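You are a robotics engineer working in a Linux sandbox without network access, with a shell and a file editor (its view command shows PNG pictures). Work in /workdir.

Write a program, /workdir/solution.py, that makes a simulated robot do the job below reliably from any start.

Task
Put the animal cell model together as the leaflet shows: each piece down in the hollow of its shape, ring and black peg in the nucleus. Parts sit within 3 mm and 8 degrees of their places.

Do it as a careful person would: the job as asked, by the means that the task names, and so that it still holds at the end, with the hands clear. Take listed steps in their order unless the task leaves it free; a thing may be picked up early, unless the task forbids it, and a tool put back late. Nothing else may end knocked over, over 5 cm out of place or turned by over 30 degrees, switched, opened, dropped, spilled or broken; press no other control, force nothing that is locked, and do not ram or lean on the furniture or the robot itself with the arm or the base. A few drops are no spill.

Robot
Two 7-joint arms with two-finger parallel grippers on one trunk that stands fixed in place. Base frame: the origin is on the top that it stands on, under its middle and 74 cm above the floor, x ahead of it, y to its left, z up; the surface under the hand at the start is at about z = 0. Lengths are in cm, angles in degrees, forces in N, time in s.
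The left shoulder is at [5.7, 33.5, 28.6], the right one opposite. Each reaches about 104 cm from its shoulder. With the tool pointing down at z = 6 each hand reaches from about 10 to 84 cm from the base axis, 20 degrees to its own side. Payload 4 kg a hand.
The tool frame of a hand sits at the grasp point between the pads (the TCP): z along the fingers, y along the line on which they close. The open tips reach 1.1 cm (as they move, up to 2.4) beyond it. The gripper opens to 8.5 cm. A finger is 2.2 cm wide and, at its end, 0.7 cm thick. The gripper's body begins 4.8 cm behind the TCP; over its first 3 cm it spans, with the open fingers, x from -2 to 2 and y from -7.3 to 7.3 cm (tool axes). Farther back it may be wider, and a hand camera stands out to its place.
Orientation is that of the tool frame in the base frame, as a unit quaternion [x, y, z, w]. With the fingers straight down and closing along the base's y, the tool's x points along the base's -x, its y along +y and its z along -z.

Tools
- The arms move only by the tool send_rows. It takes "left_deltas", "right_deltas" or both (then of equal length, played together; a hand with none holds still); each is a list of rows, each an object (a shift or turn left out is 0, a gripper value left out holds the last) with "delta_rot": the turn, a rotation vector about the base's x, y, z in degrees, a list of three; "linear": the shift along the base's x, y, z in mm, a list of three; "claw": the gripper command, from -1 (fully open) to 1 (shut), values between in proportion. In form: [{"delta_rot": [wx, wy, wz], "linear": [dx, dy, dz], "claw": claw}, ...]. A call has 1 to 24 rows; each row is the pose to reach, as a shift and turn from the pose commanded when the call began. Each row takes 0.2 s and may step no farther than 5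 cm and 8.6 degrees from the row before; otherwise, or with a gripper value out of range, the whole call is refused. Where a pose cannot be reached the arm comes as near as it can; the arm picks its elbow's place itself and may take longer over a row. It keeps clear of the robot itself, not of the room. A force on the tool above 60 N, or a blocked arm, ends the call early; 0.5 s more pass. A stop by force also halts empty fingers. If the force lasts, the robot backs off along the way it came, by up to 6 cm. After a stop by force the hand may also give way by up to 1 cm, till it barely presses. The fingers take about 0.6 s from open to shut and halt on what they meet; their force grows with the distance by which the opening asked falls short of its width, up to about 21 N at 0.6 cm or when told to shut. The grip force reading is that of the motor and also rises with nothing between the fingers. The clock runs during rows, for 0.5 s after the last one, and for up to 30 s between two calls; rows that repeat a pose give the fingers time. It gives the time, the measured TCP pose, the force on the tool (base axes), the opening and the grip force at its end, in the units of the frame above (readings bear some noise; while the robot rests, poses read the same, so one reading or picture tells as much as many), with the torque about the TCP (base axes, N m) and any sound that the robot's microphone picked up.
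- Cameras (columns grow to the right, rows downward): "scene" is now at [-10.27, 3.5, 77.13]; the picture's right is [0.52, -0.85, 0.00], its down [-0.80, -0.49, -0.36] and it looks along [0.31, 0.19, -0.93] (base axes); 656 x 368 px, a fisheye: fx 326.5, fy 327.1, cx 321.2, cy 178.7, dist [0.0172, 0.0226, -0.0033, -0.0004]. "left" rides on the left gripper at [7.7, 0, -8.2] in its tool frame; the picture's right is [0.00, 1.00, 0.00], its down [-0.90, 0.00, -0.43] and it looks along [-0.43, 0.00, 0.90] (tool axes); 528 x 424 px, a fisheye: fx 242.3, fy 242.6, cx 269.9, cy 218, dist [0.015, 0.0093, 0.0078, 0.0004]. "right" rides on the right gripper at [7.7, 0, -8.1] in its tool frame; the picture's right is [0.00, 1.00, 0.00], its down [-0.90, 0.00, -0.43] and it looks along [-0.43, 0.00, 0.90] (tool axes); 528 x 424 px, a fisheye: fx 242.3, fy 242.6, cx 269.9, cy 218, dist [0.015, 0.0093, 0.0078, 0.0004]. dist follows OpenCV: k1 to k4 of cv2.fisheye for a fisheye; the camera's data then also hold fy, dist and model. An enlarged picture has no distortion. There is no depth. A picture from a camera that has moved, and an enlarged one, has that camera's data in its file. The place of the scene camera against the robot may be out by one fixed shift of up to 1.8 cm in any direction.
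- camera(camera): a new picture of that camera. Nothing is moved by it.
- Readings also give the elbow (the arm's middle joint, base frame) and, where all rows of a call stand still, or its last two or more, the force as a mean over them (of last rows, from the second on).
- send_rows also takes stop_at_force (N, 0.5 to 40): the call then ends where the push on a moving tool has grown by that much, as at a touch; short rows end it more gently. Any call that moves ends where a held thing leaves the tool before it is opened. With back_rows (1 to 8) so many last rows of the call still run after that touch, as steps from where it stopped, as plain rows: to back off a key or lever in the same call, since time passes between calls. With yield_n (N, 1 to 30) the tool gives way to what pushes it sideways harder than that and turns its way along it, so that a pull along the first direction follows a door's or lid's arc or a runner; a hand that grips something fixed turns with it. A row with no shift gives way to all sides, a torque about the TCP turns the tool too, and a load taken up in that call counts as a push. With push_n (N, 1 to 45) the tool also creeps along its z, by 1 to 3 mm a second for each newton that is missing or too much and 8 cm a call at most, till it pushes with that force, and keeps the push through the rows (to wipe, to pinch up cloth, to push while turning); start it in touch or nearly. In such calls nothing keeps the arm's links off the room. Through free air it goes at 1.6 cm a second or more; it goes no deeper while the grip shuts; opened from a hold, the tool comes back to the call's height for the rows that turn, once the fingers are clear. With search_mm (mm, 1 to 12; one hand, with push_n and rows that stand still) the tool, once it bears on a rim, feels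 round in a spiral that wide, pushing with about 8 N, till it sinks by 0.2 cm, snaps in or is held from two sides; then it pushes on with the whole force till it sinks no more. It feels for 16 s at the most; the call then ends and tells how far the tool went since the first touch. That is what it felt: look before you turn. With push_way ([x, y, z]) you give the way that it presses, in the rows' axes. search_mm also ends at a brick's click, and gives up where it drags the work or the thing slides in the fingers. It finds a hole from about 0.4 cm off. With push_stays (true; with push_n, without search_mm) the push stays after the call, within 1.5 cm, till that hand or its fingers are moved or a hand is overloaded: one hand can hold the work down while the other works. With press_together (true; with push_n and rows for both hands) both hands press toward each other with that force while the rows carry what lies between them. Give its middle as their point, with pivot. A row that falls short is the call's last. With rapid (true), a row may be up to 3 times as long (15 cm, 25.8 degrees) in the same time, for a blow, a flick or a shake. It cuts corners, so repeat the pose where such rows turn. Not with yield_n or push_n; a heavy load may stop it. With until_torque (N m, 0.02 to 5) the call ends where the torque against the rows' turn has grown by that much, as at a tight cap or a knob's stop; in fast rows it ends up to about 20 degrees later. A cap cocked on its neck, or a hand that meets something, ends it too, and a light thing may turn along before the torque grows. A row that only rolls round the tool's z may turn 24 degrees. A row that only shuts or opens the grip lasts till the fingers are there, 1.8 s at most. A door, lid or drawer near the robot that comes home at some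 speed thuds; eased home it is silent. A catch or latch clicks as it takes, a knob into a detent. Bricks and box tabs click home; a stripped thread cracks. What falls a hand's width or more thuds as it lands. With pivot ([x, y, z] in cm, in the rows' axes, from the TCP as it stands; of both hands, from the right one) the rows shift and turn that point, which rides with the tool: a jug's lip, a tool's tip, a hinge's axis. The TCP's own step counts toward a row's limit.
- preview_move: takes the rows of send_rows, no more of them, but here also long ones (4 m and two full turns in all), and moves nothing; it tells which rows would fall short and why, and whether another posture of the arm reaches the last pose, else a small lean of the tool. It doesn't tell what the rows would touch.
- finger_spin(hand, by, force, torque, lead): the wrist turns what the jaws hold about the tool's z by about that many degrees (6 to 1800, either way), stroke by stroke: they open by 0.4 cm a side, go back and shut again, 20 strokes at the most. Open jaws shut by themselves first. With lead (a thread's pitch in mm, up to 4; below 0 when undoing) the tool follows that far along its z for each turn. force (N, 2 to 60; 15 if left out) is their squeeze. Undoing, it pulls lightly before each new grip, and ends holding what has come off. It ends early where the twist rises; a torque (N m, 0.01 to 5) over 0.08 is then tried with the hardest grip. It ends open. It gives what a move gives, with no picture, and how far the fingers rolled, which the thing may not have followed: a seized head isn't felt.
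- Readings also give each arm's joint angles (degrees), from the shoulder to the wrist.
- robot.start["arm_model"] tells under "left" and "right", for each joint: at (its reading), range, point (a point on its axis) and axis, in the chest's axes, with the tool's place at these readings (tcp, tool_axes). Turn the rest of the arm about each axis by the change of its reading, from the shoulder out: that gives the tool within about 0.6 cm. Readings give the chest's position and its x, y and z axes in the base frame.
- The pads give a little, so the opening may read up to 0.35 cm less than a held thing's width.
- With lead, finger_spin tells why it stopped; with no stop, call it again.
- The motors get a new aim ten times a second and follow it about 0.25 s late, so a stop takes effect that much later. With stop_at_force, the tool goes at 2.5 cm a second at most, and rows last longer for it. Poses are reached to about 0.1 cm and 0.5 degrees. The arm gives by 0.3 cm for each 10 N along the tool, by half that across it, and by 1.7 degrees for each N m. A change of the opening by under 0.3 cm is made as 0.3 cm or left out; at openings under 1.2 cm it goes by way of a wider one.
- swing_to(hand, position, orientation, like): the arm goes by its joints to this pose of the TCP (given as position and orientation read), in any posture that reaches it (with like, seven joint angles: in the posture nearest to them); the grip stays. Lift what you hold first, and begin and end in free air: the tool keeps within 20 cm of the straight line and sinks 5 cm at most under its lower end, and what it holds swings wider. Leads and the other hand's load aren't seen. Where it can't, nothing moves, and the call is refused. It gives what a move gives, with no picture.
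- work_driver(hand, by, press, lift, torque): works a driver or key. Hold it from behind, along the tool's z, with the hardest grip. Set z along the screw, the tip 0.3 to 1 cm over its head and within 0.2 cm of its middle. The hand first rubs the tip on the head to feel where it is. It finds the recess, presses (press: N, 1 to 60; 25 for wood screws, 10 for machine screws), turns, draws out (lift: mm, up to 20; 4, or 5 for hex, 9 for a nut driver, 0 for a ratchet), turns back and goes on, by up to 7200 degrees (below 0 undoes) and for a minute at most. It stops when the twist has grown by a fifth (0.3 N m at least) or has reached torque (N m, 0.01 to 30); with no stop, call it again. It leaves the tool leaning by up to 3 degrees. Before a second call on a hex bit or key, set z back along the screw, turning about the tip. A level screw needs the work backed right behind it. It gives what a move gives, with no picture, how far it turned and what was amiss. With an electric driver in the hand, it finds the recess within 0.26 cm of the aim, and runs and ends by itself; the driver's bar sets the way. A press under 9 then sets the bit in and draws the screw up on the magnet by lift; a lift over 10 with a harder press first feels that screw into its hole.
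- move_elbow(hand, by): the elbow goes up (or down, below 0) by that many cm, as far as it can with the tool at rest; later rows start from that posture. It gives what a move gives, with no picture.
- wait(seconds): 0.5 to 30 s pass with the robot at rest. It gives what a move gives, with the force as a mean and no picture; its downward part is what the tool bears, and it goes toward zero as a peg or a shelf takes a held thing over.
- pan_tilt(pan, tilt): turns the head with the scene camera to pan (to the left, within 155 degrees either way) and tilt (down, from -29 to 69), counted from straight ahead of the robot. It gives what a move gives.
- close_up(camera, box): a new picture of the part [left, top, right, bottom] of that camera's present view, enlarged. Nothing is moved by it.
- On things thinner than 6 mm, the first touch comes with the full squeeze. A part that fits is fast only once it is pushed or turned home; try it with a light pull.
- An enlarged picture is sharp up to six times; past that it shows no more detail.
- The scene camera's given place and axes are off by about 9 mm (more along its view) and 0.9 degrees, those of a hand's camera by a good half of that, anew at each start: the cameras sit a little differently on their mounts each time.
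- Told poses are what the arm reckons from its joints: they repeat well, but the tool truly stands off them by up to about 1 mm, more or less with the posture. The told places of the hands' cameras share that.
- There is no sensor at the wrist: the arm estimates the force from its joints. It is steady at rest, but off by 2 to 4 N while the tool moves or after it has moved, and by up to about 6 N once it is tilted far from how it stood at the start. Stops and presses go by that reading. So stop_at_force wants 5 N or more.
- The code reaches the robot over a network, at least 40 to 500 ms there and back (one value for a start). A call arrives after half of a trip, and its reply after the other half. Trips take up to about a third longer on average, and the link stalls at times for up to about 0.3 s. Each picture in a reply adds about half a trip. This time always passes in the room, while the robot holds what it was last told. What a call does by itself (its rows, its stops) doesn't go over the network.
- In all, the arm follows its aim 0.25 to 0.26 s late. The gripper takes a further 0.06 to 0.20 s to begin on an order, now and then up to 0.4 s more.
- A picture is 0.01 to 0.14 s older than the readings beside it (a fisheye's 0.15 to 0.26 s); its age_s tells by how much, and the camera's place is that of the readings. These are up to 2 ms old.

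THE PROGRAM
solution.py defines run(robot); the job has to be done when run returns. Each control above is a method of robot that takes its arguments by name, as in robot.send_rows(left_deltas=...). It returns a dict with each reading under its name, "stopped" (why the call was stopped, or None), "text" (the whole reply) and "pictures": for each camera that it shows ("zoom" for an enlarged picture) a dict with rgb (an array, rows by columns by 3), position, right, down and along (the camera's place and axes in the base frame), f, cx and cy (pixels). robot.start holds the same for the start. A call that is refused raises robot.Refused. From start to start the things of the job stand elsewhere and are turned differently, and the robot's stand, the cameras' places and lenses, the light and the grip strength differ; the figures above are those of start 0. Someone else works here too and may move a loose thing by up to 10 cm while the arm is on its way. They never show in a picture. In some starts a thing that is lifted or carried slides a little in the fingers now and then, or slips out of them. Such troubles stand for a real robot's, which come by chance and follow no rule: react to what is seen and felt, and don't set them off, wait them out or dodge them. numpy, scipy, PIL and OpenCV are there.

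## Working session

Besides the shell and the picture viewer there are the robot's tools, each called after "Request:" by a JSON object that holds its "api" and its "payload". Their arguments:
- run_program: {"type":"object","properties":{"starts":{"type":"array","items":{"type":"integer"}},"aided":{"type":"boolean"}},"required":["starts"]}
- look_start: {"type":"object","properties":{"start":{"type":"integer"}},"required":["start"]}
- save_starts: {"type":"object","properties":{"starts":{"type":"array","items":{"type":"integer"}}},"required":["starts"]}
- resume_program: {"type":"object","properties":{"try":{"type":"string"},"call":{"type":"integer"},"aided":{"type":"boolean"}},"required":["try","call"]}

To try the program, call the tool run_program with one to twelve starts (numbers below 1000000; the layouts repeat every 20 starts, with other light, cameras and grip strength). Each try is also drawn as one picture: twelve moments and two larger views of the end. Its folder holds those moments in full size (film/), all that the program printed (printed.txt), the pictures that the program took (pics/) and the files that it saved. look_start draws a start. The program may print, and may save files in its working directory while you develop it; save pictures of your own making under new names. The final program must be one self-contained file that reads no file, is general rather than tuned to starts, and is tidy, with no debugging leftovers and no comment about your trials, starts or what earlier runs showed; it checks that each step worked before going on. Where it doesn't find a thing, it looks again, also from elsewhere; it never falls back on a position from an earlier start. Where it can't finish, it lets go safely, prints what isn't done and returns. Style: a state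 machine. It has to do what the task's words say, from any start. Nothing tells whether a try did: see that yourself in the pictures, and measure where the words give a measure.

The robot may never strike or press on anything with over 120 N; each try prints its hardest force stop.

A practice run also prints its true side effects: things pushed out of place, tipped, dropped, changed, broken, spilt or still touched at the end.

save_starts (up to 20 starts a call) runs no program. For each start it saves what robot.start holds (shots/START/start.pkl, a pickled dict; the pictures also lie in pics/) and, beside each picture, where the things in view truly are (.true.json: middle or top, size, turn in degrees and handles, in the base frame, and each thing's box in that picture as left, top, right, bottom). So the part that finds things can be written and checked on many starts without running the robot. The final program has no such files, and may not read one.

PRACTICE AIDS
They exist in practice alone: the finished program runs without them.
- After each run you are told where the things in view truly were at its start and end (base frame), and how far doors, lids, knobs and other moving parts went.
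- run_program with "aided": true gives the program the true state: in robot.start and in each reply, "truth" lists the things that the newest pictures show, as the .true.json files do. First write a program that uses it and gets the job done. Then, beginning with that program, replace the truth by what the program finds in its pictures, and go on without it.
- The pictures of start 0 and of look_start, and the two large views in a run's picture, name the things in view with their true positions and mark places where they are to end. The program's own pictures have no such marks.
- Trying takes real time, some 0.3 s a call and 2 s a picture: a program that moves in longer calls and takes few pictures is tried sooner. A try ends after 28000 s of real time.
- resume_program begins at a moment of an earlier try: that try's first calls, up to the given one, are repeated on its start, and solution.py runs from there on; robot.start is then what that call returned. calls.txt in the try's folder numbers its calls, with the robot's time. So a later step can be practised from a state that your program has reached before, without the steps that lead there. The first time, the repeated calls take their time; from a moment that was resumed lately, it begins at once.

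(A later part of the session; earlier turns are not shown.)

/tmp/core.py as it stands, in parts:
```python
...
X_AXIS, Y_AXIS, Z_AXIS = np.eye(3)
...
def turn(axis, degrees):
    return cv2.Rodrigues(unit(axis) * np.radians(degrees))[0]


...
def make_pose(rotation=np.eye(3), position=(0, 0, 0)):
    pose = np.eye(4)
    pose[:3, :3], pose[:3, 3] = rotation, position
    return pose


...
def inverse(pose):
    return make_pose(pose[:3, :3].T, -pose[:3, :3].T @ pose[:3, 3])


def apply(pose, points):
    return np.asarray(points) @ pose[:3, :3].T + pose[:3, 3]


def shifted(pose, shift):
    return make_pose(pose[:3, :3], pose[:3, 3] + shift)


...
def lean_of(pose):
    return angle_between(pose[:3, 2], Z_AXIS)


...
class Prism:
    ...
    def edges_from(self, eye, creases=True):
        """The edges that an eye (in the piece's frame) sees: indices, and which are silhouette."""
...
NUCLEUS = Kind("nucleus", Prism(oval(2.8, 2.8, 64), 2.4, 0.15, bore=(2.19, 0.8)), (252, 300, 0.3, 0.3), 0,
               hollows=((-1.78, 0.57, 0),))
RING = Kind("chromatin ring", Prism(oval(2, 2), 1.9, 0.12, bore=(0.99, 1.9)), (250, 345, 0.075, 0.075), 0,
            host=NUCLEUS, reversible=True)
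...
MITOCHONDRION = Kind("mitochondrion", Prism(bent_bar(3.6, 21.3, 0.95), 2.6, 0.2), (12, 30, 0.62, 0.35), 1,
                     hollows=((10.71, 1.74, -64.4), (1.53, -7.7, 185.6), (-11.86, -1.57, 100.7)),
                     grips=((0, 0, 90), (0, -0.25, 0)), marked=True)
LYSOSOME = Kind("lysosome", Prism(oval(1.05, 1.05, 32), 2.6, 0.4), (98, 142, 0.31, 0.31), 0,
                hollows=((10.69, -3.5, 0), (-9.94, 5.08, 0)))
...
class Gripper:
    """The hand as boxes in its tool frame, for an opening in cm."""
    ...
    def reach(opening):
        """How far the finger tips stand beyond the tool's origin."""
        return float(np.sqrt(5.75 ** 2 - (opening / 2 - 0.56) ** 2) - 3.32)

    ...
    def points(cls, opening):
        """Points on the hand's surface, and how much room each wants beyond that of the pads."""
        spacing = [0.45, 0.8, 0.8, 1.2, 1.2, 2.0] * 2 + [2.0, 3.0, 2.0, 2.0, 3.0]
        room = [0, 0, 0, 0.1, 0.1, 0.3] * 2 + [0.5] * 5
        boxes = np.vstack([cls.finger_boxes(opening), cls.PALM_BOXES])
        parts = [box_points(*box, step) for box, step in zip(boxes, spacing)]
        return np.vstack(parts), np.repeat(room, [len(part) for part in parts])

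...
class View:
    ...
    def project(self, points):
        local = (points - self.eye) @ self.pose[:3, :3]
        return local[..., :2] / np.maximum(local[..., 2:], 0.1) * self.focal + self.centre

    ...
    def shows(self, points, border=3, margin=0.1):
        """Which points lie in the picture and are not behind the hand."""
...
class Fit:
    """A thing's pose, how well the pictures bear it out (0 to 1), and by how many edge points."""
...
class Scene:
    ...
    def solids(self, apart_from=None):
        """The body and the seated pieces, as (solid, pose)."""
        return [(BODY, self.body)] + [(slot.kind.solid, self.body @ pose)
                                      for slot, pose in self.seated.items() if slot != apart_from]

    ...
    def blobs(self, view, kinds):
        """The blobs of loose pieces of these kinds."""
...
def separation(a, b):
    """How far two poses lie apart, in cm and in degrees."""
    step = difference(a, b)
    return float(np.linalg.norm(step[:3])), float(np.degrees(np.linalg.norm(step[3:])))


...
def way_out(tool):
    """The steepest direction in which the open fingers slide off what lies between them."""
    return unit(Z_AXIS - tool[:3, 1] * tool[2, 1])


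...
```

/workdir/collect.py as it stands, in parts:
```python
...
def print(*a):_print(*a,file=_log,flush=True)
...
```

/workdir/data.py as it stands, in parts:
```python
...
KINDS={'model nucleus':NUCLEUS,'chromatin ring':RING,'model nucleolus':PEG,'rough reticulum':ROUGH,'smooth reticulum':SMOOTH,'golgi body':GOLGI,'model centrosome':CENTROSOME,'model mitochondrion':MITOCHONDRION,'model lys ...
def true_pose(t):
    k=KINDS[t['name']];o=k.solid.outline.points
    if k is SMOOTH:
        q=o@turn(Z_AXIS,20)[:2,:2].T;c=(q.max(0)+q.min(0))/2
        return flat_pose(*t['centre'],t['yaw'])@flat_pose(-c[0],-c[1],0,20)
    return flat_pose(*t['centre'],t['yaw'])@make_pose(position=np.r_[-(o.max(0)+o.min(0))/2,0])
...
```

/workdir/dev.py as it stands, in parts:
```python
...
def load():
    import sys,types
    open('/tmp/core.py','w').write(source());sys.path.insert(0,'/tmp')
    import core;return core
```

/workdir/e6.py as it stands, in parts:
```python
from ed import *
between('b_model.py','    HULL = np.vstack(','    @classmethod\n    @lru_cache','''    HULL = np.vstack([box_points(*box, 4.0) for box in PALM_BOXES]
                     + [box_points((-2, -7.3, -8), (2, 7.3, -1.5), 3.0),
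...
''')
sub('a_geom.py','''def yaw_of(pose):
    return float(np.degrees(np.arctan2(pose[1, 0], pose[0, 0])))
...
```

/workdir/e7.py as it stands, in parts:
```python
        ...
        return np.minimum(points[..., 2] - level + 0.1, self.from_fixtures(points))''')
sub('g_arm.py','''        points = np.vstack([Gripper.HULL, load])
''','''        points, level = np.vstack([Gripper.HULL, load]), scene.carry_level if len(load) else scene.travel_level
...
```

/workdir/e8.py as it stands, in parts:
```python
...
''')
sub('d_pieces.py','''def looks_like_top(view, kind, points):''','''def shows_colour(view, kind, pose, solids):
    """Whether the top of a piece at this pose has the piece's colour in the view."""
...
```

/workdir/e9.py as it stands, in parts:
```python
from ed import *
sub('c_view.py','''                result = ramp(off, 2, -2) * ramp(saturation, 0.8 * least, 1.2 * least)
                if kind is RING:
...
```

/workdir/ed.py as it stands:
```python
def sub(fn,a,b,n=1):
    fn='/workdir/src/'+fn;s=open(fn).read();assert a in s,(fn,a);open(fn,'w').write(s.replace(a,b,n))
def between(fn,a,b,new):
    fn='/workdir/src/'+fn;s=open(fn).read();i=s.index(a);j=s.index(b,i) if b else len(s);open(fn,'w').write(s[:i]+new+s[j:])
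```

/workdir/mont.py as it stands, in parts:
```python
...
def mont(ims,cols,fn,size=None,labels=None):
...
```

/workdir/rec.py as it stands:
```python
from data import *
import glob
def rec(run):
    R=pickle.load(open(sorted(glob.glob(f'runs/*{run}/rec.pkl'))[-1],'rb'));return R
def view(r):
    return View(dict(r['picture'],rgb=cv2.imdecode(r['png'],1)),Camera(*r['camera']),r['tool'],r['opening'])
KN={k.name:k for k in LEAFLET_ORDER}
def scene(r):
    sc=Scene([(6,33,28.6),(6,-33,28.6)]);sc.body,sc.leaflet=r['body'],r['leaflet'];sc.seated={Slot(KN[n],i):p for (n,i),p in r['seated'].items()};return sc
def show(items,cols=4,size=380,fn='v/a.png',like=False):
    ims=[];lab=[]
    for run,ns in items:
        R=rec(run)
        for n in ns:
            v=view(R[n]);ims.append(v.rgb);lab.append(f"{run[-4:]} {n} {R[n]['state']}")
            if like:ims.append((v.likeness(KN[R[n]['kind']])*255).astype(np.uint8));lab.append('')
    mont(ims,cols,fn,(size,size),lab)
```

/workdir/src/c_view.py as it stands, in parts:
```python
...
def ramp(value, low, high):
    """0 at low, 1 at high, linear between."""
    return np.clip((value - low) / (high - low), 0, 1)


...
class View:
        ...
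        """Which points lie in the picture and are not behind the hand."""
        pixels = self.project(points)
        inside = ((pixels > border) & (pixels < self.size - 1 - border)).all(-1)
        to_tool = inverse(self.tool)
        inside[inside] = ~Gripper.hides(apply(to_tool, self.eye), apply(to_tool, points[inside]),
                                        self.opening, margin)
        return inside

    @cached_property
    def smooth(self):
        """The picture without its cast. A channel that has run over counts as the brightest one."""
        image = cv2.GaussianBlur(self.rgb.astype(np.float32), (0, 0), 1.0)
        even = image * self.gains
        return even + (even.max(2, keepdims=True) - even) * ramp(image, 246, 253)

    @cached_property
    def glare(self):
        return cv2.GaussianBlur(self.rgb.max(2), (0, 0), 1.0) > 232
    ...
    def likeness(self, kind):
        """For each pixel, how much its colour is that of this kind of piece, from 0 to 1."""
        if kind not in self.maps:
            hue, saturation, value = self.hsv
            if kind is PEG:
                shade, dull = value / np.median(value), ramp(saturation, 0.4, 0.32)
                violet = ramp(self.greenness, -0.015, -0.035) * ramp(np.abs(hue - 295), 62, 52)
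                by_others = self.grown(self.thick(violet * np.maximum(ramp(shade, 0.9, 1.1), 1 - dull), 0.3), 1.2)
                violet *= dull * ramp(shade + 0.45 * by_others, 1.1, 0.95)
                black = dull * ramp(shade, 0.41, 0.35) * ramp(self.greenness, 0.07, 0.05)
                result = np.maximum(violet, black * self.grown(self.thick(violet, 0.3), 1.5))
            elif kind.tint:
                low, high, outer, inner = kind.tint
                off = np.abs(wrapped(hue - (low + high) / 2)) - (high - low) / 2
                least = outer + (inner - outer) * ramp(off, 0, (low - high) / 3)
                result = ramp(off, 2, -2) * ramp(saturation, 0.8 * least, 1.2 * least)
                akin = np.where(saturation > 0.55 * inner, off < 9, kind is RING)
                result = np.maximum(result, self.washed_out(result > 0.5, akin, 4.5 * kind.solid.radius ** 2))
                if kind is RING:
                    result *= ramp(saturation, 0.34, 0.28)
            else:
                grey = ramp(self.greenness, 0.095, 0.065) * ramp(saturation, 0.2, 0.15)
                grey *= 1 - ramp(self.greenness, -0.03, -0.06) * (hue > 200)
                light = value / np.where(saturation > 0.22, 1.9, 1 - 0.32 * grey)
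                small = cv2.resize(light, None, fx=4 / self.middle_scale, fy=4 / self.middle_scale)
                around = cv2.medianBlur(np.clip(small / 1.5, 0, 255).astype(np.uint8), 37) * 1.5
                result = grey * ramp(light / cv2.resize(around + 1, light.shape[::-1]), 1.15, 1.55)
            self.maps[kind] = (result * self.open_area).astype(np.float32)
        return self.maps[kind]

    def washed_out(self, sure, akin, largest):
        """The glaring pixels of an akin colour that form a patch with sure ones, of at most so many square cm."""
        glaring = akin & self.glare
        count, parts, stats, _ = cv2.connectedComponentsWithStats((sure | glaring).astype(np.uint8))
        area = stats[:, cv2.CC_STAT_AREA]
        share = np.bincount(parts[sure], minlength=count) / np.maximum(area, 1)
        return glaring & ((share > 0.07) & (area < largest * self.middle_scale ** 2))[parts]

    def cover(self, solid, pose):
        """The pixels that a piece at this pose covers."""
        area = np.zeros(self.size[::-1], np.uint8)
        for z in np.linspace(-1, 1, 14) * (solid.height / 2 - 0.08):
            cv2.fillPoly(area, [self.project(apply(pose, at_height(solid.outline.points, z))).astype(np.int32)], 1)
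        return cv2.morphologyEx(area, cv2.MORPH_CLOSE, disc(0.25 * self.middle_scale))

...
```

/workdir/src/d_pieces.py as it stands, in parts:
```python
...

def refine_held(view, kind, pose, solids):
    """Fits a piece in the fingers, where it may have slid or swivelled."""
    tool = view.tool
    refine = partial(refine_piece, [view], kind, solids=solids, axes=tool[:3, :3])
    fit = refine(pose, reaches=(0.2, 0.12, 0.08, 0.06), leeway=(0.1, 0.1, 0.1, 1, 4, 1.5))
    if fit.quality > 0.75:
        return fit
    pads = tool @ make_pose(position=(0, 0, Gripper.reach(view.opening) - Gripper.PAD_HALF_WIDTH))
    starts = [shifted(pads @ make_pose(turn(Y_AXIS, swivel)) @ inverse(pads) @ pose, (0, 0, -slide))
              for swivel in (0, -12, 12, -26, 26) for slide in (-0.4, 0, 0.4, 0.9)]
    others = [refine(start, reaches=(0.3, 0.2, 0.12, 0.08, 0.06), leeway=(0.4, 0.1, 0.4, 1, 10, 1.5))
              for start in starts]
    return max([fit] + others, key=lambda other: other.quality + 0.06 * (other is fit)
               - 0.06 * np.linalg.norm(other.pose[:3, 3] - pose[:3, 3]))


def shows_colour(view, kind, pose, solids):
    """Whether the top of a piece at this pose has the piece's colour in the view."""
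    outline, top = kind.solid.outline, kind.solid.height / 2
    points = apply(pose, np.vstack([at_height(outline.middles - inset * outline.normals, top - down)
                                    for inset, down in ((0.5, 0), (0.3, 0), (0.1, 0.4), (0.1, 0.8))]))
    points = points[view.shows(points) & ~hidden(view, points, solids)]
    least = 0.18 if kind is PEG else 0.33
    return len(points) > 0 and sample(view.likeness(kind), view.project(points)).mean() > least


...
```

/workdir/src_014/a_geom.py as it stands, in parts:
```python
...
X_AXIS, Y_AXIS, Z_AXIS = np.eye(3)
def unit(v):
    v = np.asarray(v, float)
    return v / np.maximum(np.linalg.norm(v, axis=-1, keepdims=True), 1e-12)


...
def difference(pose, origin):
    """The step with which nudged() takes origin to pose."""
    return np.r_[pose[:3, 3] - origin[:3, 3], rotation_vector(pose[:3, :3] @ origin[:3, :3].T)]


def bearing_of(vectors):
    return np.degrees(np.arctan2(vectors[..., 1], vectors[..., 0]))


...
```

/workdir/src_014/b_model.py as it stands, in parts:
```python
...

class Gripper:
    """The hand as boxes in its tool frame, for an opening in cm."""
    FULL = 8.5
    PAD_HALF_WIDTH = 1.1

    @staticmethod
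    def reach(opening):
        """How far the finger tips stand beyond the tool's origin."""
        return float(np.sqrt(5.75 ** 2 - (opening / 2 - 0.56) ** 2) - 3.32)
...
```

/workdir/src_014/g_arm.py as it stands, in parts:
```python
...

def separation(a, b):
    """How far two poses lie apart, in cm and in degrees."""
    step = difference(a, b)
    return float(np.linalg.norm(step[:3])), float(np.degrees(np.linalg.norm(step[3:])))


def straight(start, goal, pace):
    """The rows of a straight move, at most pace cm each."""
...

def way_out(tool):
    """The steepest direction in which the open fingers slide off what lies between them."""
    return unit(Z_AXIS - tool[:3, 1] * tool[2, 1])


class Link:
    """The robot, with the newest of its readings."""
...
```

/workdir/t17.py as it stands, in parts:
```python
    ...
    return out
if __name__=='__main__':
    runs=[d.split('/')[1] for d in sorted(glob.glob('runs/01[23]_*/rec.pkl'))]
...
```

View /workdir/v/a.png

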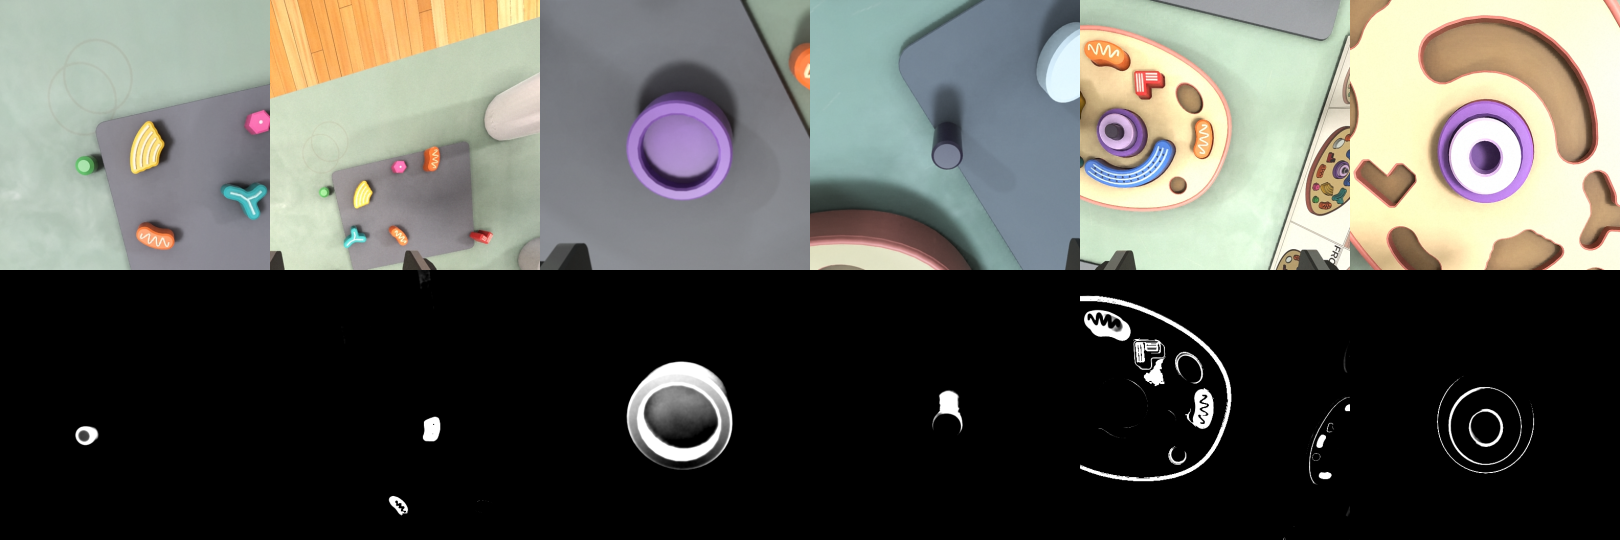

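```bash
cd /workdir && cat > e10.py <<'EOF'
from ed import *
sub('c_view.py','''                akin = np.where(saturation > 0.55 * inner, off < 9, kind is RING)
                result = np.maximum(result, self.washed_out(result > 0.5, akin, 4.5 * kind.solid.radius ** 2))
                if kind is RING:
                    result *= ramp(saturation, 0.34, 0.28)
''','''                paled = (off < 6) & (saturation > 0.7 * inner) & (value > min(1.1 * np.median(value), 225))
                if kind is RING:
                    result *= ramp(saturation, 0.34, 0.28)
                    paled = (paled | (saturation < 0.06)) & (saturation < 0.2) & (self.rgb.min(2) > 225)
                result = np.maximum(result, self.joined(result > 0.5, paled, 4.5 * kind.solid.radius ** 2))
''')
between('c_view.py','    def washed_out(self','    def cover(self, solid, pose):','''    def joined(self, sure, doubtful, largest):
        """The doubtful pixels that form a patch with sure ones, of at most so many square cm."""
        count, parts, stats, _ = cv2.connectedComponentsWithStats((sure | doubtful).astype(np.uint8))
        area = stats[:, cv2.CC_STAT_AREA]
        share = np.bincount(parts[sure], minlength=count) / np.maximum(area, 1)
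        return doubtful & ((share > 0.06) & (area < largest * self.middle_scale ** 2))[parts]

''')
between('c_view.py','''    @cached_property
    def glare(self):''','''    @cached_property
    def logarithm''','')
EOF
python3 e10.py;python3 t20.py after2 after | sed "s/(('206', [0-9]*, 'nucleu', 0), [0-9.]*), //g" | cut -c1-2500;  python3 -c "
from rec import *
ims=[];lk=[]
for run,n,k in (('013_start201',11,LYSOSOME),('013_start211',8,MITOCHONDRION),('013_start211',22,NUCLEUS),('014_start226',273,RING),('014_start235',101,MITOCHONDRION),('014_start226',33,RING)):
    R=rec(run)
    v=view(R[n]);ims.append(v.rgb);lk.append((v.likeness(k)*255).astype(np.uint8));sc=scene(R[n])
    print(run,n,[(round(float(b.weight),2),b.middle) for b in sc.blobs(v,[k])],v.gains.round(2),v.size)
mont(ims+lk,6,'v/a.png',(230,230),['']*16)"
```

```text
true better 33 false fewer 3
worse [(('205', 55, 'lysoso', 7), 0.98, 0.41), (('213', 28, 'lysoso', 7), 1.0, 0.41), (('227', 40, 'mitoch', -1), 0, 0.19), (('234', 8, 'golgi ', 3), 0.97, 0.8), (('234', 68, 'mitoch', 5), 0.99, 0.41), (('235', 114, 'mitoch', -1), 0.19, 0.4), (('239', 81, 'lysoso', 8), 0.98, 0.41)]
2271 weak [(('211', 8, 'mitoch', 5), 0.23), (('213', 34, 'black ', 13), 0.15), (('234', 5, 'mitoch', 5), 0.28)]
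false [(('206', 85, 'mitoch'), 0.41), (('208', 18, 'black '), 0.66), (('211', 22, 'chroma'), 0.7), (('211', 42, 'mitoch'), 0.41), (('211', 45, 'nucleu'), 0.96), (('211', 46, 'nucleu'), 0.92), (('211', 81, 'black '), 0.98), (('211', 81, 'vacuol'), 0.92), (('211', 91, 'chroma'), 0.95), (('226', 18, 'golgi '), 0.41), (('235', 101, 'mitoch'), 0.43), (('235', 102, 'mitoch'), 0.43), (('235', 117, 'mitoch'), 0.63), (('235', 120, 'mitoch'), 0.52)]
013_start201 11 [(0.97, array([169.5, 323.5]))] [0.97 1.   0.94] [528 528]
013_start211 8 [(0.23, array([251. , 460.5])), (0.98, array([315.5, 310.5]))] [0.95 1.   0.99] [528 528]
013_start211 22 [(0.99, array([271.5, 285. ]))] [1.   1.   0.97] [528 528]
014_start226 273 [] [0.97 1.   0.98] [528 528]
014_start235 101 [(0.43, array([135., 165.]))] [1.   1.   0.98] [528 528]
014_start226 33 [(0.84, array([264. , 304.5]))] [0.97 1.   0.98] [528 528]
```

View /workdir/v/a.png

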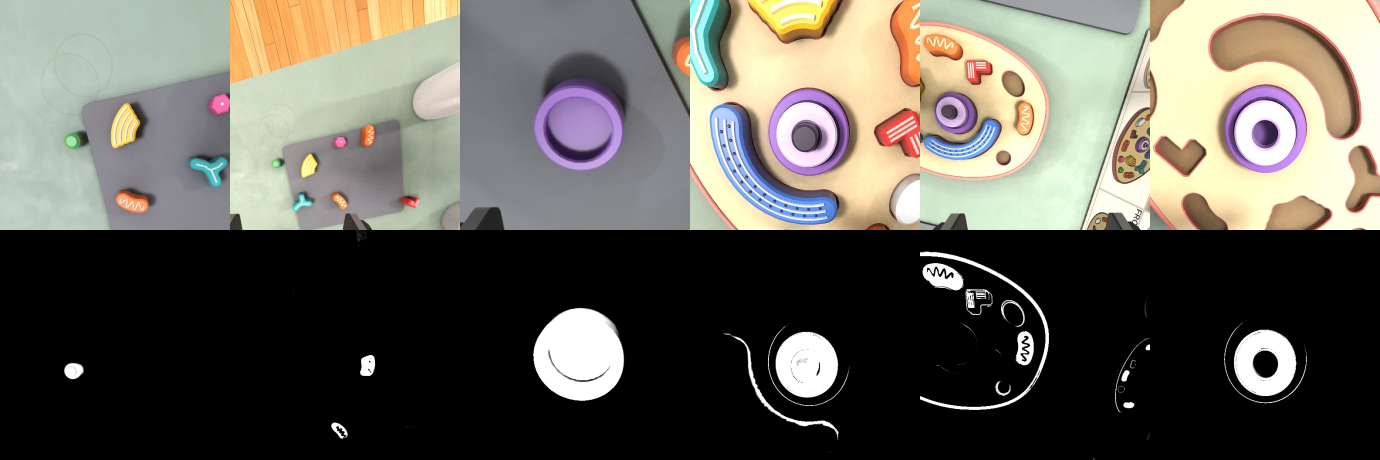

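```bash
cd /workdir && for s in 222 232 226 235 239; do echo "== $s"; grep -B8 -A9 'insert->ALIGN' runs/014_start$s/log.txt | grep -E 'held|feel|insert->|! search|refit' | cut -c1-125; done
```

```text
== 222
    feel True [-0.07, -0.05, -0.01] F [-0.3, -1.1, 0.5] w 2.16
    held 109 peroxi q0.92 n18 [-0.02, -0.01, 0.01] [0.0, 0.6, 0.0]
    feel True [-0.02, -0.12, -0.03] F [0.0, -1.2, 0.6] w 2.16
    feel False [0.02, 0.05, 0.7] F [-1.3, 0.9, 0.8] w 2.16
551 r peroxi insert->ALIGN cpu0.0 
    held 111 peroxi q0.93 n18 [0.0, -0.0, 0.02] [0.0, -0.1, 0.0]
    feel True [0.04, 0.02, 0.01] F [-0.5, -0.5, 0.1] w 2.16
    held 113 peroxi q0.92 n18 [-0.01, 0.02, 0.01] [0.0, 0.1, 0.0]
    feel True [0.04, 0.06, -0.01] F [-0.7, -1.0, 0.6] w 2.16
== 232
    feel True [0.01, 0.0, -0.04] F [-0.2, -0.6, 0.0] w 3.0
    held 63 centro q0.74 n32 [0.31, -0.03, -0.28] [0.0, -7.8, -0.1]
    feel True [0.04, 0.04, -0.0] F [0.3, -1.0, 0.3] w 3.0
    feel False [-0.09, -0.04, 0.51] F [-0.3, 0.5, 0.8] w 3.0
304 l centro insert->ALIGN cpu0.0 
    held 64 centro q0.75 n32 [0.02, 0.01, 0.0] [0.1, -0.2, -0.3]
    feel True [-0.06, -0.03, 0.0] F [-1.0, 0.1, -0.8] w 3.0
    held 65 centro q0.77 n32 [0.02, -0.01, 0.0] [0.0, -0.0, -0.0]
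    feel True [0.02, 0.01, -0.02] F [-0.6, 0.0, 0.7] w 3.0
    feel False [-0.1, -0.03, 0.51] F [-3.9, 1.2, 2.0] w 3.0
    feel True [0.02, 0.0, 0.07] F [-0.5, -3.8, 1.0] w 2.07
    held 96 lysoso q0.80 n24 [0.0, 0.01, 0.0] [0.1, 0.8, -0.0]
    feel True [-0.01, -0.01, 0.06] F [-0.9, -3.2, 2.1] w 2.07
    feel False [0.03, -0.02, 0.52] F [-0.1, -1.8, 1.6] w 2.07
485 r lysoso insert->ALIGN cpu0.0 
    held 98 lysoso q0.83 n23 [0.0, -0.02, 0.0] [0.1, 0.6, -0.0]
    feel True [-0.1, -0.05, -0.05] F [2.0, -0.5, 1.1] w 2.07
    held 99 lysoso q0.85 n22 [-0.03, -0.01, -0.02] [0.1, 0.3, -0.0]
    feel True [-0.0, -0.04, -0.03] F [0.8, -0.4, 1.7] w 2.07
    feel True [-0.06, -0.02, 0.06] F [0.8, -0.9, 2.2] w 2.07
== 226
    feel True [-0.04, 0.05, -0.0] F [-1.1, 0.4, 1.6] w 3.0
    held 144 centro q0.78 n32 [0.0, -0.02, -0.0] [-0.1, 0.0, -0.1]
    feel True [0.1, -0.03, 0.02] F [-1.4, -0.4, 0.6] w 3.0
    feel False [-0.05, -0.06, 0.53] F [0.2, -0.5, 2.9] w 3.0
451 l centro insert->ALIGN cpu0.0 
    held 145 centro q0.74 n33 [0.02, 0.0, 0.0] [-0.0, 0.0, -0.1]
    feel True [-0.01, 0.05, -0.02] F [-0.5, -0.9, 1.0] w 3.0
    held 146 centro q0.78 n32 [-0.0, 0.01, -0.01] [-0.1, 0.0, -0.0]
    feel True [-0.05, 0.03, -0.02] F [-1.3, -1.1, 1.6] w 3.0
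    feel False [-0.04, -0.07, 0.5] F [-2.4, -0.4, 2.6] w 3.0
== 235
    feel True [-0.01, -0.03, 0.0] F [-2.6, -0.7, -1.5] w 2.16
    held 158 peroxi q0.89 n19 [0.0, -0.0, 0.01] [0.0, 0.2, 0.0]
    feel True [0.04, 0.02, -0.01] F [0.3, -2.1, 0.1] w 2.16
    feel False [-0.0, -0.01, 0.84] F [-1.0, -1.6, 0.2] w 2.16
784 r peroxi insert->ALIGN cpu0.0 
    held 160 peroxi q0.89 n18 [-0.01, -0.01, 0.0] [0.1, -0.0, -0.0]
    feel True [-0.01, 0.0, -0.01] F [-1.0, -1.1, 0.6] w 2.16
    held 162 peroxi q0.89 n19 [0.02, 0.03, 0.02] [0.0, -0.1, 0.1]
    feel True [-0.0, 0.02, -0.07] F [-0.8, -0.6, -0.1] w 2.16
== 239
    feel True [0.01, 0.04, -0.05] F [0.8, 2.9, -0.7] w 2.13
    held 116 mitoch q0.62 n43 [0.19, 0.03, 0.01] [0.0, 6.9, 0.1]
    feel True [-0.03, -0.01, -0.1] F [-0.9, -1.2, -0.1] w 2.13
    feel False [-0.03, 0.07, 0.77] F [-0.3, 1.8, -0.9] w 2.13
730 r mitoch insert->ALIGN cpu0.0 
    held 118 mitoch q0.74 n44 [-0.22, -0.01, 0.05] [-0.0, -7.7, 0.7]
    feel True [-0.0, -0.02, -0.02] F [-0.8, 1.3, 0.2] w 2.13
    held 119 mitoch q0.69 n46 [-0.0, -0.04, -0.03] [0.1, 0.3, 0.1]
    feel True [0.02, 0.07, 0.01] F [-0.6, 0.2, -1.5] w 2.13
    feel True [-0.0, -0.03, 0.05] F [0.6, -0.4, 1.6] w 2.13
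```

```bash
cd /workdir && python3 -c "
from rec import *
R=rec('014_start232')
print(R[63]['state'],[t for t in R[63]['truth'] if 'centro' in t['name']],(R[63]['tool']@R[63]['in_hand']).round(2))
ims=[]
for run,n in (('014_start232',62),('014_start232',63),('014_start232',95),('014_start234',37)):
    r=rec(run)[n];v=view(r);k=KN[r['kind']];im=cv2.resize(v.rgb,None,fx=2,fy=2,interpolation=cv2.INTER_CUBIC);P=r['tool']@r['in_hand']
    i,o=k.solid.edges_from(apply(inverse(P),v.eye));p=apply(P,k.solid.points[i]);s=v.shows(p,4,.15)
    for q,oo in zip(v.project(p[s]),o[s]):cv2.circle(im,tuple((q*2+.5).round().astype(int).tolist()),1,(0,0,255) if oo else (0,255,255),-1)
    c=(v.project(P[:3,3])*2).astype(int);ims.append(im[max(c[1]-190,0):c[1]+190,max(c[0]-190,0):c[0]+190])
mont(ims,4,'v/a.png',(380,380),['']*4)"
```

```text
align [{'name': 'model centrosome', 'centre': [24.2, 0.9, 5.2], 'size': [3.0, 2.6, 2.6], 'yaw': -74.0, 'tilt': 0, 'foot_top_z': [3.9, 6.5]}] [[ 2.600e-01  9.700e-01 -0.000e+00  2.422e+01]
 [-9.700e-01  2.600e-01  1.000e-02  9.300e-01]
 [ 1.000e-02 -0.000e+00  1.000e+00  5.270e+00]
 [ 0.000e+00  0.000e+00  0.000e+00  1.000e+00]]
```

View /workdir/v/a.png

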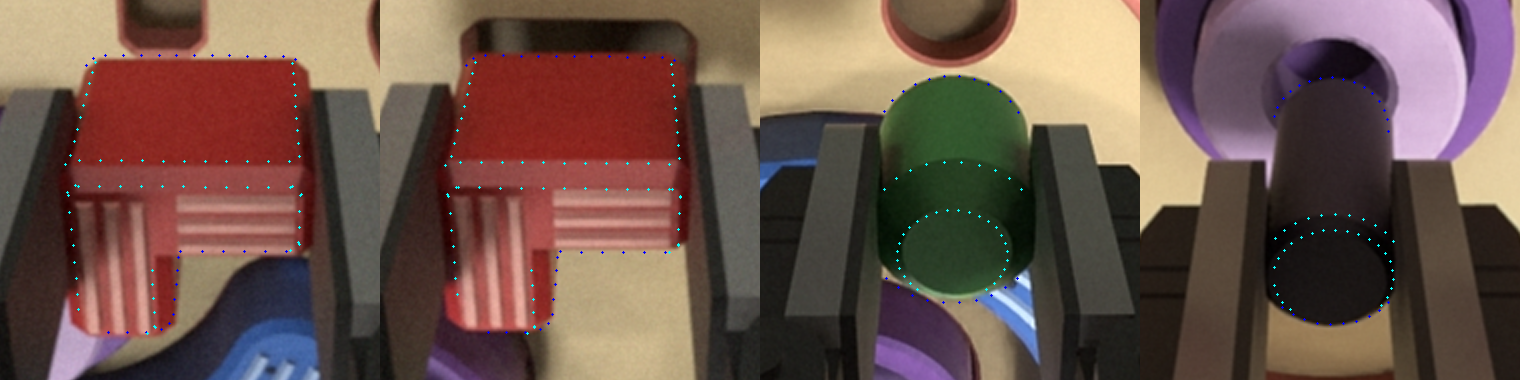

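```bash
cd /workdir && cat > t22.py <<'EOF'
from rec import *
import sys
from multiprocessing import Pool
def cands(view,kind,pose,solids):
    tool=view.tool
    refine=partial(refine_piece,[view],kind,solids=solids,axes=tool[:3,:3])
    fit=refine(pose,reaches=(0.2,0.12,0.08,0.06),leeway=(0.1,0.1,0.1,1,4,1.5))
    tight=refine(pose,reaches=(0.2,0.12,0.08,0.06),leeway=(0.1,0.1,0.1,1,1.5,1.5))
    pads=tool@make_pose(position=(0,0,Gripper.reach(view.opening)-Gripper.PAD_HALF_WIDTH))
    starts=[shifted(pads@make_pose(turn(Y_AXIS,s))@inverse(pads)@pose,(0,0,-d)) for s in (0,-12,12,-26,26) for d in (-.4,0,.4,.9)]
    A=[refine(s,reaches=(0.3,0.2,0.12,0.08,0.06),leeway=(0.4,0.1,0.4,1,10,1.5)) for s in starts] if fit.quality<.8 else []
    up=way_out(tool);ax=np.c_[np.cross(tool[:3,1],up),tool[:3,1],up]
    B=[refine(s,reaches=(0.3,0.2,0.12,0.08,0.06),leeway=(0.08,0.1,0.4,1,4,1.5),axes=ax) for s in starts] if fit.quality<.8 else []
    return fit,tight,A,B
def work(folder):
    out=[]
    R=pickle.load(open(folder+'/rec.pkl','rb'));nominal=None
    for n,r in enumerate(R):
        if r['state']=='grasp':nominal=None
        if r['state'] not in('align','set_down') or r['in_hand'] is None:continue
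        kind=KN[r['kind']];pose=r['tool']@r['in_hand']
        if np.linalg.norm(r['point']-pose[:3,3])>1.2:continue
        first=nominal is None
        if first:nominal=r['in_hand']
        pose=r['tool']@nominal
        T=[t for t in r['truth'] if KINDS.get(t.get('name')) is kind and np.linalg.norm(t['centre']-pose[:3,3])<2.5]
        if not T:continue
        out.append(dict(id=(folder[-3:],n),kind=kind.name,first=first,pose=pose,tool=r['tool'],truth=T[0],fits=cands(view(r),kind,pose,scene(r).solids())))
    return out
if __name__=='__main__':
    with Pool(2) as p:O=sum(p.map(work,sorted(glob.glob('runs/01[34]*'))),[])
    pickle.dump(O,open('v/t22.pkl','wb'));print(len(O))
EOF
time python3 t22.py
cat > t23.py <<'EOF'
from rec import *
O=pickle.load(open('v/t22.pkl','rb'))
def err(o,pose):
    k=KN[o['kind']];t=o['truth']
    c=true_pose(t)[:3,3] if t.get('tilt',0)<3 or not k.symmetry else None
    l=lean_of(pose);tl=t.get('tilt',0)
    return (pose[:3,3]-c if c is not None else np.zeros(3)),min(abs(l-tl),abs(180-l-tl) if k.reversible else 999)
def v0(o):
    fit,tight,A,B=o['fits']
    if fit.quality>.75:return fit
    return max([fit]+A,key=lambda f:f.quality+.06*(f is fit)-.06*np.linalg.norm(f.pose[:3,3]-o['pose'][:3,3]))
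def mk(which,base,bonus,per_cm,per_deg,gate=.75):
    def f(o):
        fit=o['fits'][base]
        if fit.quality>gate:return fit
        return max([fit]+sum([o['fits'][w] for w in which],[]),key=lambda g:g.quality+bonus*(g is fit)-per_cm*separation(g.pose,o['pose'])[0]-per_deg*separation(g.pose,o['pose'])[1])
    return f
def report(name,f,verbose=False):
    E=[];bad=[]
    for o in O:
        g=f(o);e,a=err(o,g.pose if g.quality>.45 or 1 else o['pose']);E.append((np.linalg.norm(e[:2]),abs(e[2]),a,g.quality))
        if E[-1][0]>.24 or E[-1][1]>.3 or a>4.5:bad.append((o['id'],o['kind'][:5],e.round(2).tolist(),round(a),round(g.quality,2),round(o['fits'][0].quality,2)))
    E=np.array(E);print(name,'xy',np.percentile(E[:,0],(50,95)).round(2),'z',np.percentile(E[:,1],(50,95)).round(2),'ang',np.percentile(E[:,2],(50,95)).round(1),'bad',len(bad),'lowq',(E[:,3]<=.45).sum())
    if verbose:
        for b in bad:print('   ',b)
if __name__=='__main__':
    report('nominal',lambda o:Fit(o['pose'],1,1),True)
    report('v0',v0)
    for which in ((2,),(3,)):
      for base in (0,1):
        for bonus,pc,pd in ((.06,.06,0),(.1,.06,.005),(.15,.06,.005),(.2,.06,.005),(.1,.1,.01)):report((which,base,bonus,pc,pd),mk(which,base,bonus,pc,pd))
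EOF
python3 t23.py
```

```text
738
nominal xy [0.06 0.15] z [0.08 0.21] ang [0.4 1.8] bad 29 lowq 0
    (('200', 54), 'golgi', [0.03, -0.15, 0.3], 2, 1, 0.65)
    (('200', 55), 'golgi', [0.05, -0.16, 0.33], 2, 1, 0.82)
    (('203', 67), 'mitoc', [-0.04, 0.0, 0.37], 2, 1, 0.66)
    (('203', 68), 'mitoc', [-0.04, 0.05, 0.32], 3, 1, 0.77)
    (('205', 137), 'mitoc', [0.07, -0.01, 0.36], 0, 1, 0.69)
    (('205', 138), 'mitoc', [0.03, -0.07, 0.37], 0, 1, 0.7)
    (('206', 191), 'vacuo', [-0.06, -0.25, -0.03], 0, 1, 0.8)
    (('209', 30), 'chrom', [-0.07, 0.11, 0.13], 7, 1, 0.88)
    (('209', 31), 'chrom', [0.03, 0.07, 0.08], 7, 1, 0.84)
    (('209', 177), 'mitoc', [0.0, 0.0, 0.0], 10, 1, 0.28)
    (('211', 32), 'nucle', [0.06, -0.11, -0.04], 179, 1, 0.6)
    (('211', 44), 'nucle', [-0.1, 0.03, 0.18], 180, 1, 0.7)
    (('211', 74), 'nucle', [0.02, 0.08, 0.0], 180, 1, 0.72)
    (('211', 87), 'nucle', [0.01, 0.03, 0.06], 179, 1, 0.85)
    (('211', 249), 'nucle', [-0.05, 0.04, 0.14], 180, 1, 0.89)
    (('211', 307), 'nucle', [-0.1, 0.03, 0.13], 179, 1, 0.86)
    (('211', 319), 'nucle', [-0.12, 0.03, 0.19], 180, 1, 0.84)
    (('217', 43), 'rough', [0.41, -0.02, -0.04], 1, 1, 0.5)
    (('221', 42), 'rough', [-0.02, -0.14, 0.4], 1, 1, 0.72)
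    (('221', 43), 'rough', [-0.06, -0.07, 0.36], 0, 1, 0.79)
    (('226', 258), 'black', [0.03, -0.26, -0.01], 0, 1, 0.5)
    (('226', 308), 'chrom', [-0.08, 0.13, 0.54], 10, 1, 0.51)
    (('226', 310), 'chrom', [0.05, 0.01, 0.5], 11, 1, 0.46)
    (('230', 61), 'centr', [0.0, 0.0, 0.0], 5, 1, 0.72)
    (('230', 62), 'centr', [0.11, -0.02, 0.14], 5, 1, 0.86)
    (('235', 76), 'mitoc', [0.14, 0.03, 0.56], 1, 1, 0.7)
    (('235', 77), 'mitoc', [0.07, 0.06, 0.53], 0, 1, 0.69)
    (('235', 144), 'lysos', [0.1, 0.06, 0.72], 0, 1, 0.24)
    (('235', 145), 'lysos', [0.03, 0.08, 0.75], 0, 1, 0.41)
v0 xy [0.07 0.15] z [0.07 0.17] ang [0.4 1.4] bad 20 lowq 0
((2,), 0, 0.06, 0.06, 0) xy [0.07 0.15] z [0.07 0.17] ang [0.4 1.4] bad 20 lowq 0
((2,), 0, 0.1, 0.06, 0.005) xy [0.07 0.15] z [0.07 0.17] ang [0.4 1.3] bad 14 lowq 1
((2,), 0, 0.15, 0.06, 0.005) xy [0.07 0.15] z [0.07 0.17] ang [0.4 1.3] bad 13 lowq 2
((2,), 0, 0.2, 0.06, 0.005) xy [0.07 0.15] z [0.07 0.17] ang [0.4 1.3] bad 13 lowq 2
((2,), 0, 0.1, 0.1, 0.01) xy [0.07 0.15] z [0.07 0.17] ang [0.4 1.3] bad 14 lowq 2
((2,), 1, 0.06, 0.06, 0) xy [0.07 0.16] z [0.07 0.16] ang [0.4 1.4] bad 17 lowq 0
((2,), 1, 0.1, 0.06, 0.005) xy [0.07 0.15] z [0.07 0.16] ang [0.4 1.4] bad 15 lowq 1
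((2,), 1, 0.15, 0.06, 0.005) xy [0.07 0.15] z [0.07 0.16] ang [0.4 1.5] bad 16 lowq 2
((2,), 1, 0.2, 0.06, 0.005) xy [0.07 0.15] z [0.07 0.16] ang [0.4 1.4] bad 17 lowq 2
((2,), 1, 0.1, 0.1, 0.01) xy [0.07 0.15] z [0.07 0.16] ang [0.4 1.4] bad 15 lowq 2
((3,), 0, 0.06, 0.06, 0) xy [0.07 0.15] z [0.07 0.17] ang [0.4 1.3] bad 14 lowq 1
((3,), 0, 0.1, 0.06, 0.005) xy [0.07 0.15] z [0.07 0.17] ang [0.4 1.2] bad 14 lowq 2
((3,), 0, 0.15, 0.06, 0.005) xy [0.07 0.15] z [0.07 0.17] ang [0.4 1.3] bad 15 lowq 2
((3,), 0, 0.2, 0.06, 0.005) xy [0.07 0.15] z [0.07 0.17] ang [0.4 1.3] bad 15 lowq 2
((3,), 0, 0.1, 0.1, 0.01) xy [0.07 0.15] z [0.07 0.17] ang [0.4 1.2] bad 15 lowq 2
((3,), 1, 0.06, 0.06, 0) xy [0.07 0.15] z [0.07 0.16] ang [0.4 1.5] bad 17 lowq 1
((3,), 1, 0.1, 0.06, 0.005) xy [0.07 0.15] z [0.07 0.16] ang [0.4 1.5] bad 17 lowq 2
((3,), 1, 0.15, 0.06, 0.005) xy [0.07 0.15] z [0.07 0.17] ang [0.4 1.5] bad 18 lowq 2
((3,), 1, 0.2, 0.06, 0.005) xy [0.07 0.15] z [0.07 0.17] ang [0.4 1.5] bad 19 lowq 2
((3,), 1, 0.1, 0.1, 0.01) xy [0.07 0.15] z [0.07 0.16] ang [0.4 1.5] bad 18 lowq 2
real	0m59.242s
user	1m46.831s
sys	0m0.640s
```

```bash
cd /workdir && python3 -c "
from t23 import *
O[:]=[o for o in O if not(o['id'][0]=='211' and o['kind']=='nucleus')]
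report('v0',v0,True)
report('A',mk((2,),0,.15,.06,.005),True)
report('B',mk((3,),0,.08,.06,.004),True)
"
```

```text
v0 xy [0.07 0.15] z [0.07 0.17] ang [0.4 1.1] bad 13 lowq 0
    (('200', 66), 'centr', [-0.08, 0.05, 0.18], 6, 0.75, 0.65)
    (('206', 177), 'lysos', [-0.02, -0.26, -0.15], 0, 0.88, 0.74)
    (('209', 37), 'black', [-0.02, -0.2, -0.31], 1, 0.9, 0.71)
    (('209', 177), 'mitoc', [0.0, 0.0, 0.0], 9, 0.54, 0.28)
    (('209', 179), 'mitoc', [0.0, 0.0, 0.0], 22, 0.5, 0.34)
    (('211', 168), 'perox', [0.24, -0.02, 0.1], 0, 0.9, 0.9)
    (('217', 43), 'rough', [0.44, 0.02, 0.36], 2, 0.94, 0.5)
    (('221', 60), 'centr', [0.11, 0.11, 0.15], 8, 0.74, 0.63)
    (('222', 60), 'centr', [-0.1, -0.02, 0.13], 6, 0.74, 0.65)
    (('234', 37), 'black', [-0.05, 0.51, 0.32], 14, 0.72, 0.59)
    (('234', 38), 'black', [-0.02, 0.65, 0.52], 13, 0.81, 0.67)
    (('239', 89), 'centr', [-0.06, -0.11, -0.02], 7, 0.92, 0.75)
    (('239', 119), 'mitoc', [-0.25, 0.06, 0.52], 4, 0.68, 0.51)
A xy [0.07 0.15] z [0.07 0.17] ang [0.4 1.1] bad 6 lowq 2
    (('209', 37), 'black', [-0.02, -0.2, -0.31], 1, 0.9, 0.71)
    (('209', 177), 'mitoc', [0.0, 0.0, 0.0], 8, 0.28, 0.28)
    (('211', 168), 'perox', [0.24, -0.02, 0.1], 0, 0.9, 0.9)
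    (('217', 43), 'rough', [0.44, 0.02, 0.36], 2, 0.94, 0.5)
    (('221', 42), 'rough', [0.03, -0.13, 0.31], 1, 0.72, 0.72)
    (('235', 77), 'mitoc', [0.16, 0.04, 0.48], 1, 0.69, 0.69)
B xy [0.07 0.15] z [0.07 0.17] ang [0.4 1.1] bad 6 lowq 1
    (('209', 177), 'mitoc', [0.0, 0.0, 0.0], 12, 0.5, 0.28)
    (('211', 168), 'perox', [0.24, -0.02, 0.1], 0, 0.9, 0.9)
    (('217', 43), 'rough', [0.44, 0.02, 0.35], 2, 0.94, 0.5)
    (('221', 42), 'rough', [0.03, -0.13, 0.31], 1, 0.72, 0.72)
    (('226', 258), 'black', [0.01, -0.25, 0.08], 11, 0.87, 0.5)
    (('235', 76), 'mitoc', [0.18, 0.04, 0.53], 0, 0.7, 0.7)
```

```bash
cd /workdir && sed -i 's/leeway=(0.08,0.1,0.4,1,4,1.5)/leeway=(0.15,0.1,0.4,1,4,1.5)/' t22.py && python3 t22.py && python3 -c "
from t23 import *
O[:]=[o for o in O if not(o['id'][0]=='211' and o['kind']=='nucleus')]
for b,pd in ((.06,.005),(.08,.004),(.1,.005),(.08,.008)):report((b,pd),mk((3,),0,b,.06,pd),True)
"
```

```text
738
(0.06, 0.005) xy [0.07 0.15] z [0.07 0.16] ang [0.4 1.1] bad 4 lowq 2
    (('211', 168), 'perox', [0.24, -0.02, 0.1], 0, 0.9, 0.9)
    (('217', 43), 'rough', [0.44, 0.02, 0.35], 2, 0.94, 0.5)
    (('226', 258), 'black', [0.0, -0.23, 0.07], 11, 0.88, 0.5)
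    (('239', 119), 'mitoc', [-0.2, 0.04, 0.4], 3, 0.6, 0.51)
(0.08, 0.004) xy [0.07 0.15] z [0.07 0.16] ang [0.4 1.1] bad 5 lowq 2
    (('209', 177), 'mitoc', [0.0, 0.0, 0.0], 8, 0.28, 0.28)
    (('211', 168), 'perox', [0.24, -0.02, 0.1], 0, 0.9, 0.9)
    (('217', 43), 'rough', [0.44, 0.02, 0.35], 2, 0.94, 0.5)
    (('221', 42), 'rough', [0.03, -0.13, 0.31], 1, 0.72, 0.72)
    (('226', 258), 'black', [0.0, -0.23, 0.07], 11, 0.88, 0.5)
(0.1, 0.005) xy [0.07 0.15] z [0.07 0.16] ang [0.4 1.1] bad 5 lowq 2
    (('209', 177), 'mitoc', [0.0, 0.0, 0.0], 8, 0.28, 0.28)
    (('211', 168), 'perox', [0.24, -0.02, 0.1], 0, 0.9, 0.9)
    (('217', 43), 'rough', [0.44, 0.02, 0.35], 2, 0.94, 0.5)
    (('221', 42), 'rough', [0.03, -0.13, 0.31], 1, 0.72, 0.72)
    (('226', 258), 'black', [0.0, -0.23, 0.07], 11, 0.88, 0.5)
(0.08, 0.008) xy [0.07 0.15] z [0.07 0.16] ang [0.4 1.1] bad 5 lowq 2
    (('209', 177), 'mitoc', [0.0, 0.0, 0.0], 8, 0.28, 0.28)
    (('211', 168), 'perox', [0.24, -0.02, 0.1], 0, 0.9, 0.9)
    (('217', 43), 'rough', [0.44, 0.02, 0.35], 2, 0.94, 0.5)
    (('221', 42), 'rough', [0.03, -0.13, 0.31], 1, 0.72, 0.72)
    (('226', 258), 'black', [0.0, -0.23, 0.07], 11, 0.88, 0.5)
```

```bash
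cd /workdir && cat > e11.py <<'EOF'
from ed import *
between('d_pieces.py','def refine_held(','def shows_colour(','''def refine_held(view, kind, pose, solids):
    """Fits a piece in the fingers, where it may have slid down or swivelled."""
    tool, up = view.tool, way_out(view.tool)
    refine = partial(refine_piece, [view], kind, solids=solids, axes=np.c_[np.cross(tool[:3, 1], up), tool[:3, 1], up])
    fit = refine(pose, reaches=(0.2, 0.12, 0.08, 0.06), leeway=(0.1, 0.1, 0.1, 1, 4, 1.5))
    if fit.quality > 0.75:
        return fit
    pads = tool @ make_pose(position=(0, 0, Gripper.reach(view.opening) - Gripper.PAD_HALF_WIDTH))
    starts = [shifted(pads @ make_pose(turn(Y_AXIS, swivel)) @ inverse(pads) @ pose, -slide * up)
              for swivel in (0, -12, 12, -26, 26) for slide in (-0.4, 0, 0.4, 0.9)]
    others = [refine(start, reaches=(0.3, 0.2, 0.12, 0.08, 0.06), leeway=(0.15, 0.1, 0.4, 1, 4, 1.5))
              for start in starts]
    return max([fit] + others, key=lambda other: other.quality + 0.07 * (other is fit)
               - np.dot((0.06, 0.006), separation(other.pose, pose)))


''')
sep='''def separation(a, b):
    """How far two poses lie apart, in cm and in degrees."""
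    step = difference(a, b)
    return float(np.linalg.norm(step[:3])), float(np.degrees(np.linalg.norm(step[3:])))


'''
wo='''def way_out(tool):
    """The steepest direction in which the open fingers slide off what lies between them."""
    return unit(Z_AXIS - tool[:3, 1] * tool[2, 1])


'''
sub('g_arm.py',sep,'');sub('g_arm.py',wo,'')
sub('a_geom.py','def bearing_of(vectors):',sep+'def bearing_of(vectors):')
sub('b_model.py','class Gripper:',wo+'class Gripper:')
EOF
python3 e11.py; cat t_re.py
```

```text
from rec import *
class L:
    def call(self,*a,**k):return None
    attempt=call
def setup(run,n):
    R=rec(run);r=R[n]
    l=L();s=int(run.split('start')[1])%20
    l.start=pickle.load(open(f'shots/{s}/start.pkl','rb'));l.readings=dict(l.start);arms={k:Arm(l,k) for k in('left','right')}
    sc=scene(r);sc.posts=Scene([a.shoulder for a in arms.values()]).posts
    for q in R[:n+1]:
        if q['state'] in('survey',) and q['leaflet'] is not None:
            s2=scene(q);s2.ground=sc.ground;s2.map_ground([view(q)])
    return R,r,l,arms,sc
def put(l,arm,j):
    T=arm.chain(j)[0];l.readings.update({arm.side+'_position':T[:3,3],arm.side+'_orientation':Rotation.from_matrix(T[:3,:3]).as_quat(),arm.side+'_joint angles':np.degrees(j)})
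def place(l,sc,arm,T):
    for r in (0,-1.5,1.5):
        j=np.r_[arm.HOME[:6],r];w=arm.route(sc,arm.chain(j)[0],j,T)
        if w:put(l,arm,w[1]);return True
tl=lambda T:round(np.degrees(np.arcsin(T[2,0])))
def say(p):
    if not p:return None
    return f"{'slot' if p.goal.slot else 'SPOT'} {p.goal.pose[:2,3].round()} up {p.goal.pose[2,:3].round(1)} tilt {tl(p.pose@p.hold.tool)}/{tl(p.goal.pose@p.hold.tool)} w{p.hold.width:.2f} +{p.opening-p.hold.width:.1f}/{p.release-p.hold.width:.1f} c{p.cost:.1f} at {p.hold.tool[:3,3].round(1)}"
def replan(run,ns):
    R,r,l,arms,sc=setup(run,ns[-1]);k=KN[r['kind']];arm=arms[r['side']];other=[a for a in arms.values() if a is not arm][0]
    vs=[view(R[n]) for n in ns];bl=[max(sc.blobs(v,[k]),key=lambda b:b.weight) for v in vs]
    f=fit_piece(bl,sc.solids(),True);pose=levelled(k,f.pose);sc.map_ground(vs,(k.solid,pose))
    print(place(l,sc,arm,r['tool']),pose.round(2),sc.body[:3,3],yaw_of(sc.body),sc.leaflet[:3,3],yaw_of(sc.leaflet))
    put(l,other,np.r_[arm.HOME[:6],0])
    return sc,arm,other,k,pose
if __name__=='__main__':
    import sys
    sc,arm,other,k,pose=replan(sys.argv[1],[int(a) for a in sys.argv[2:]])
    print('own',say(plan_for_slot(sc,arm,k,pose)));print('rival',say(plan_for_slot(sc,other,k,pose)))
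    print('spot own',say(plan_for_spot(sc,arm,arm,k,pose)));print('spot other',say(plan_for_spot(sc,arm,other,k,pose)))
    print([ (sc.body@s.pose)[:3,3] for s in sc.vacant(k)])
```

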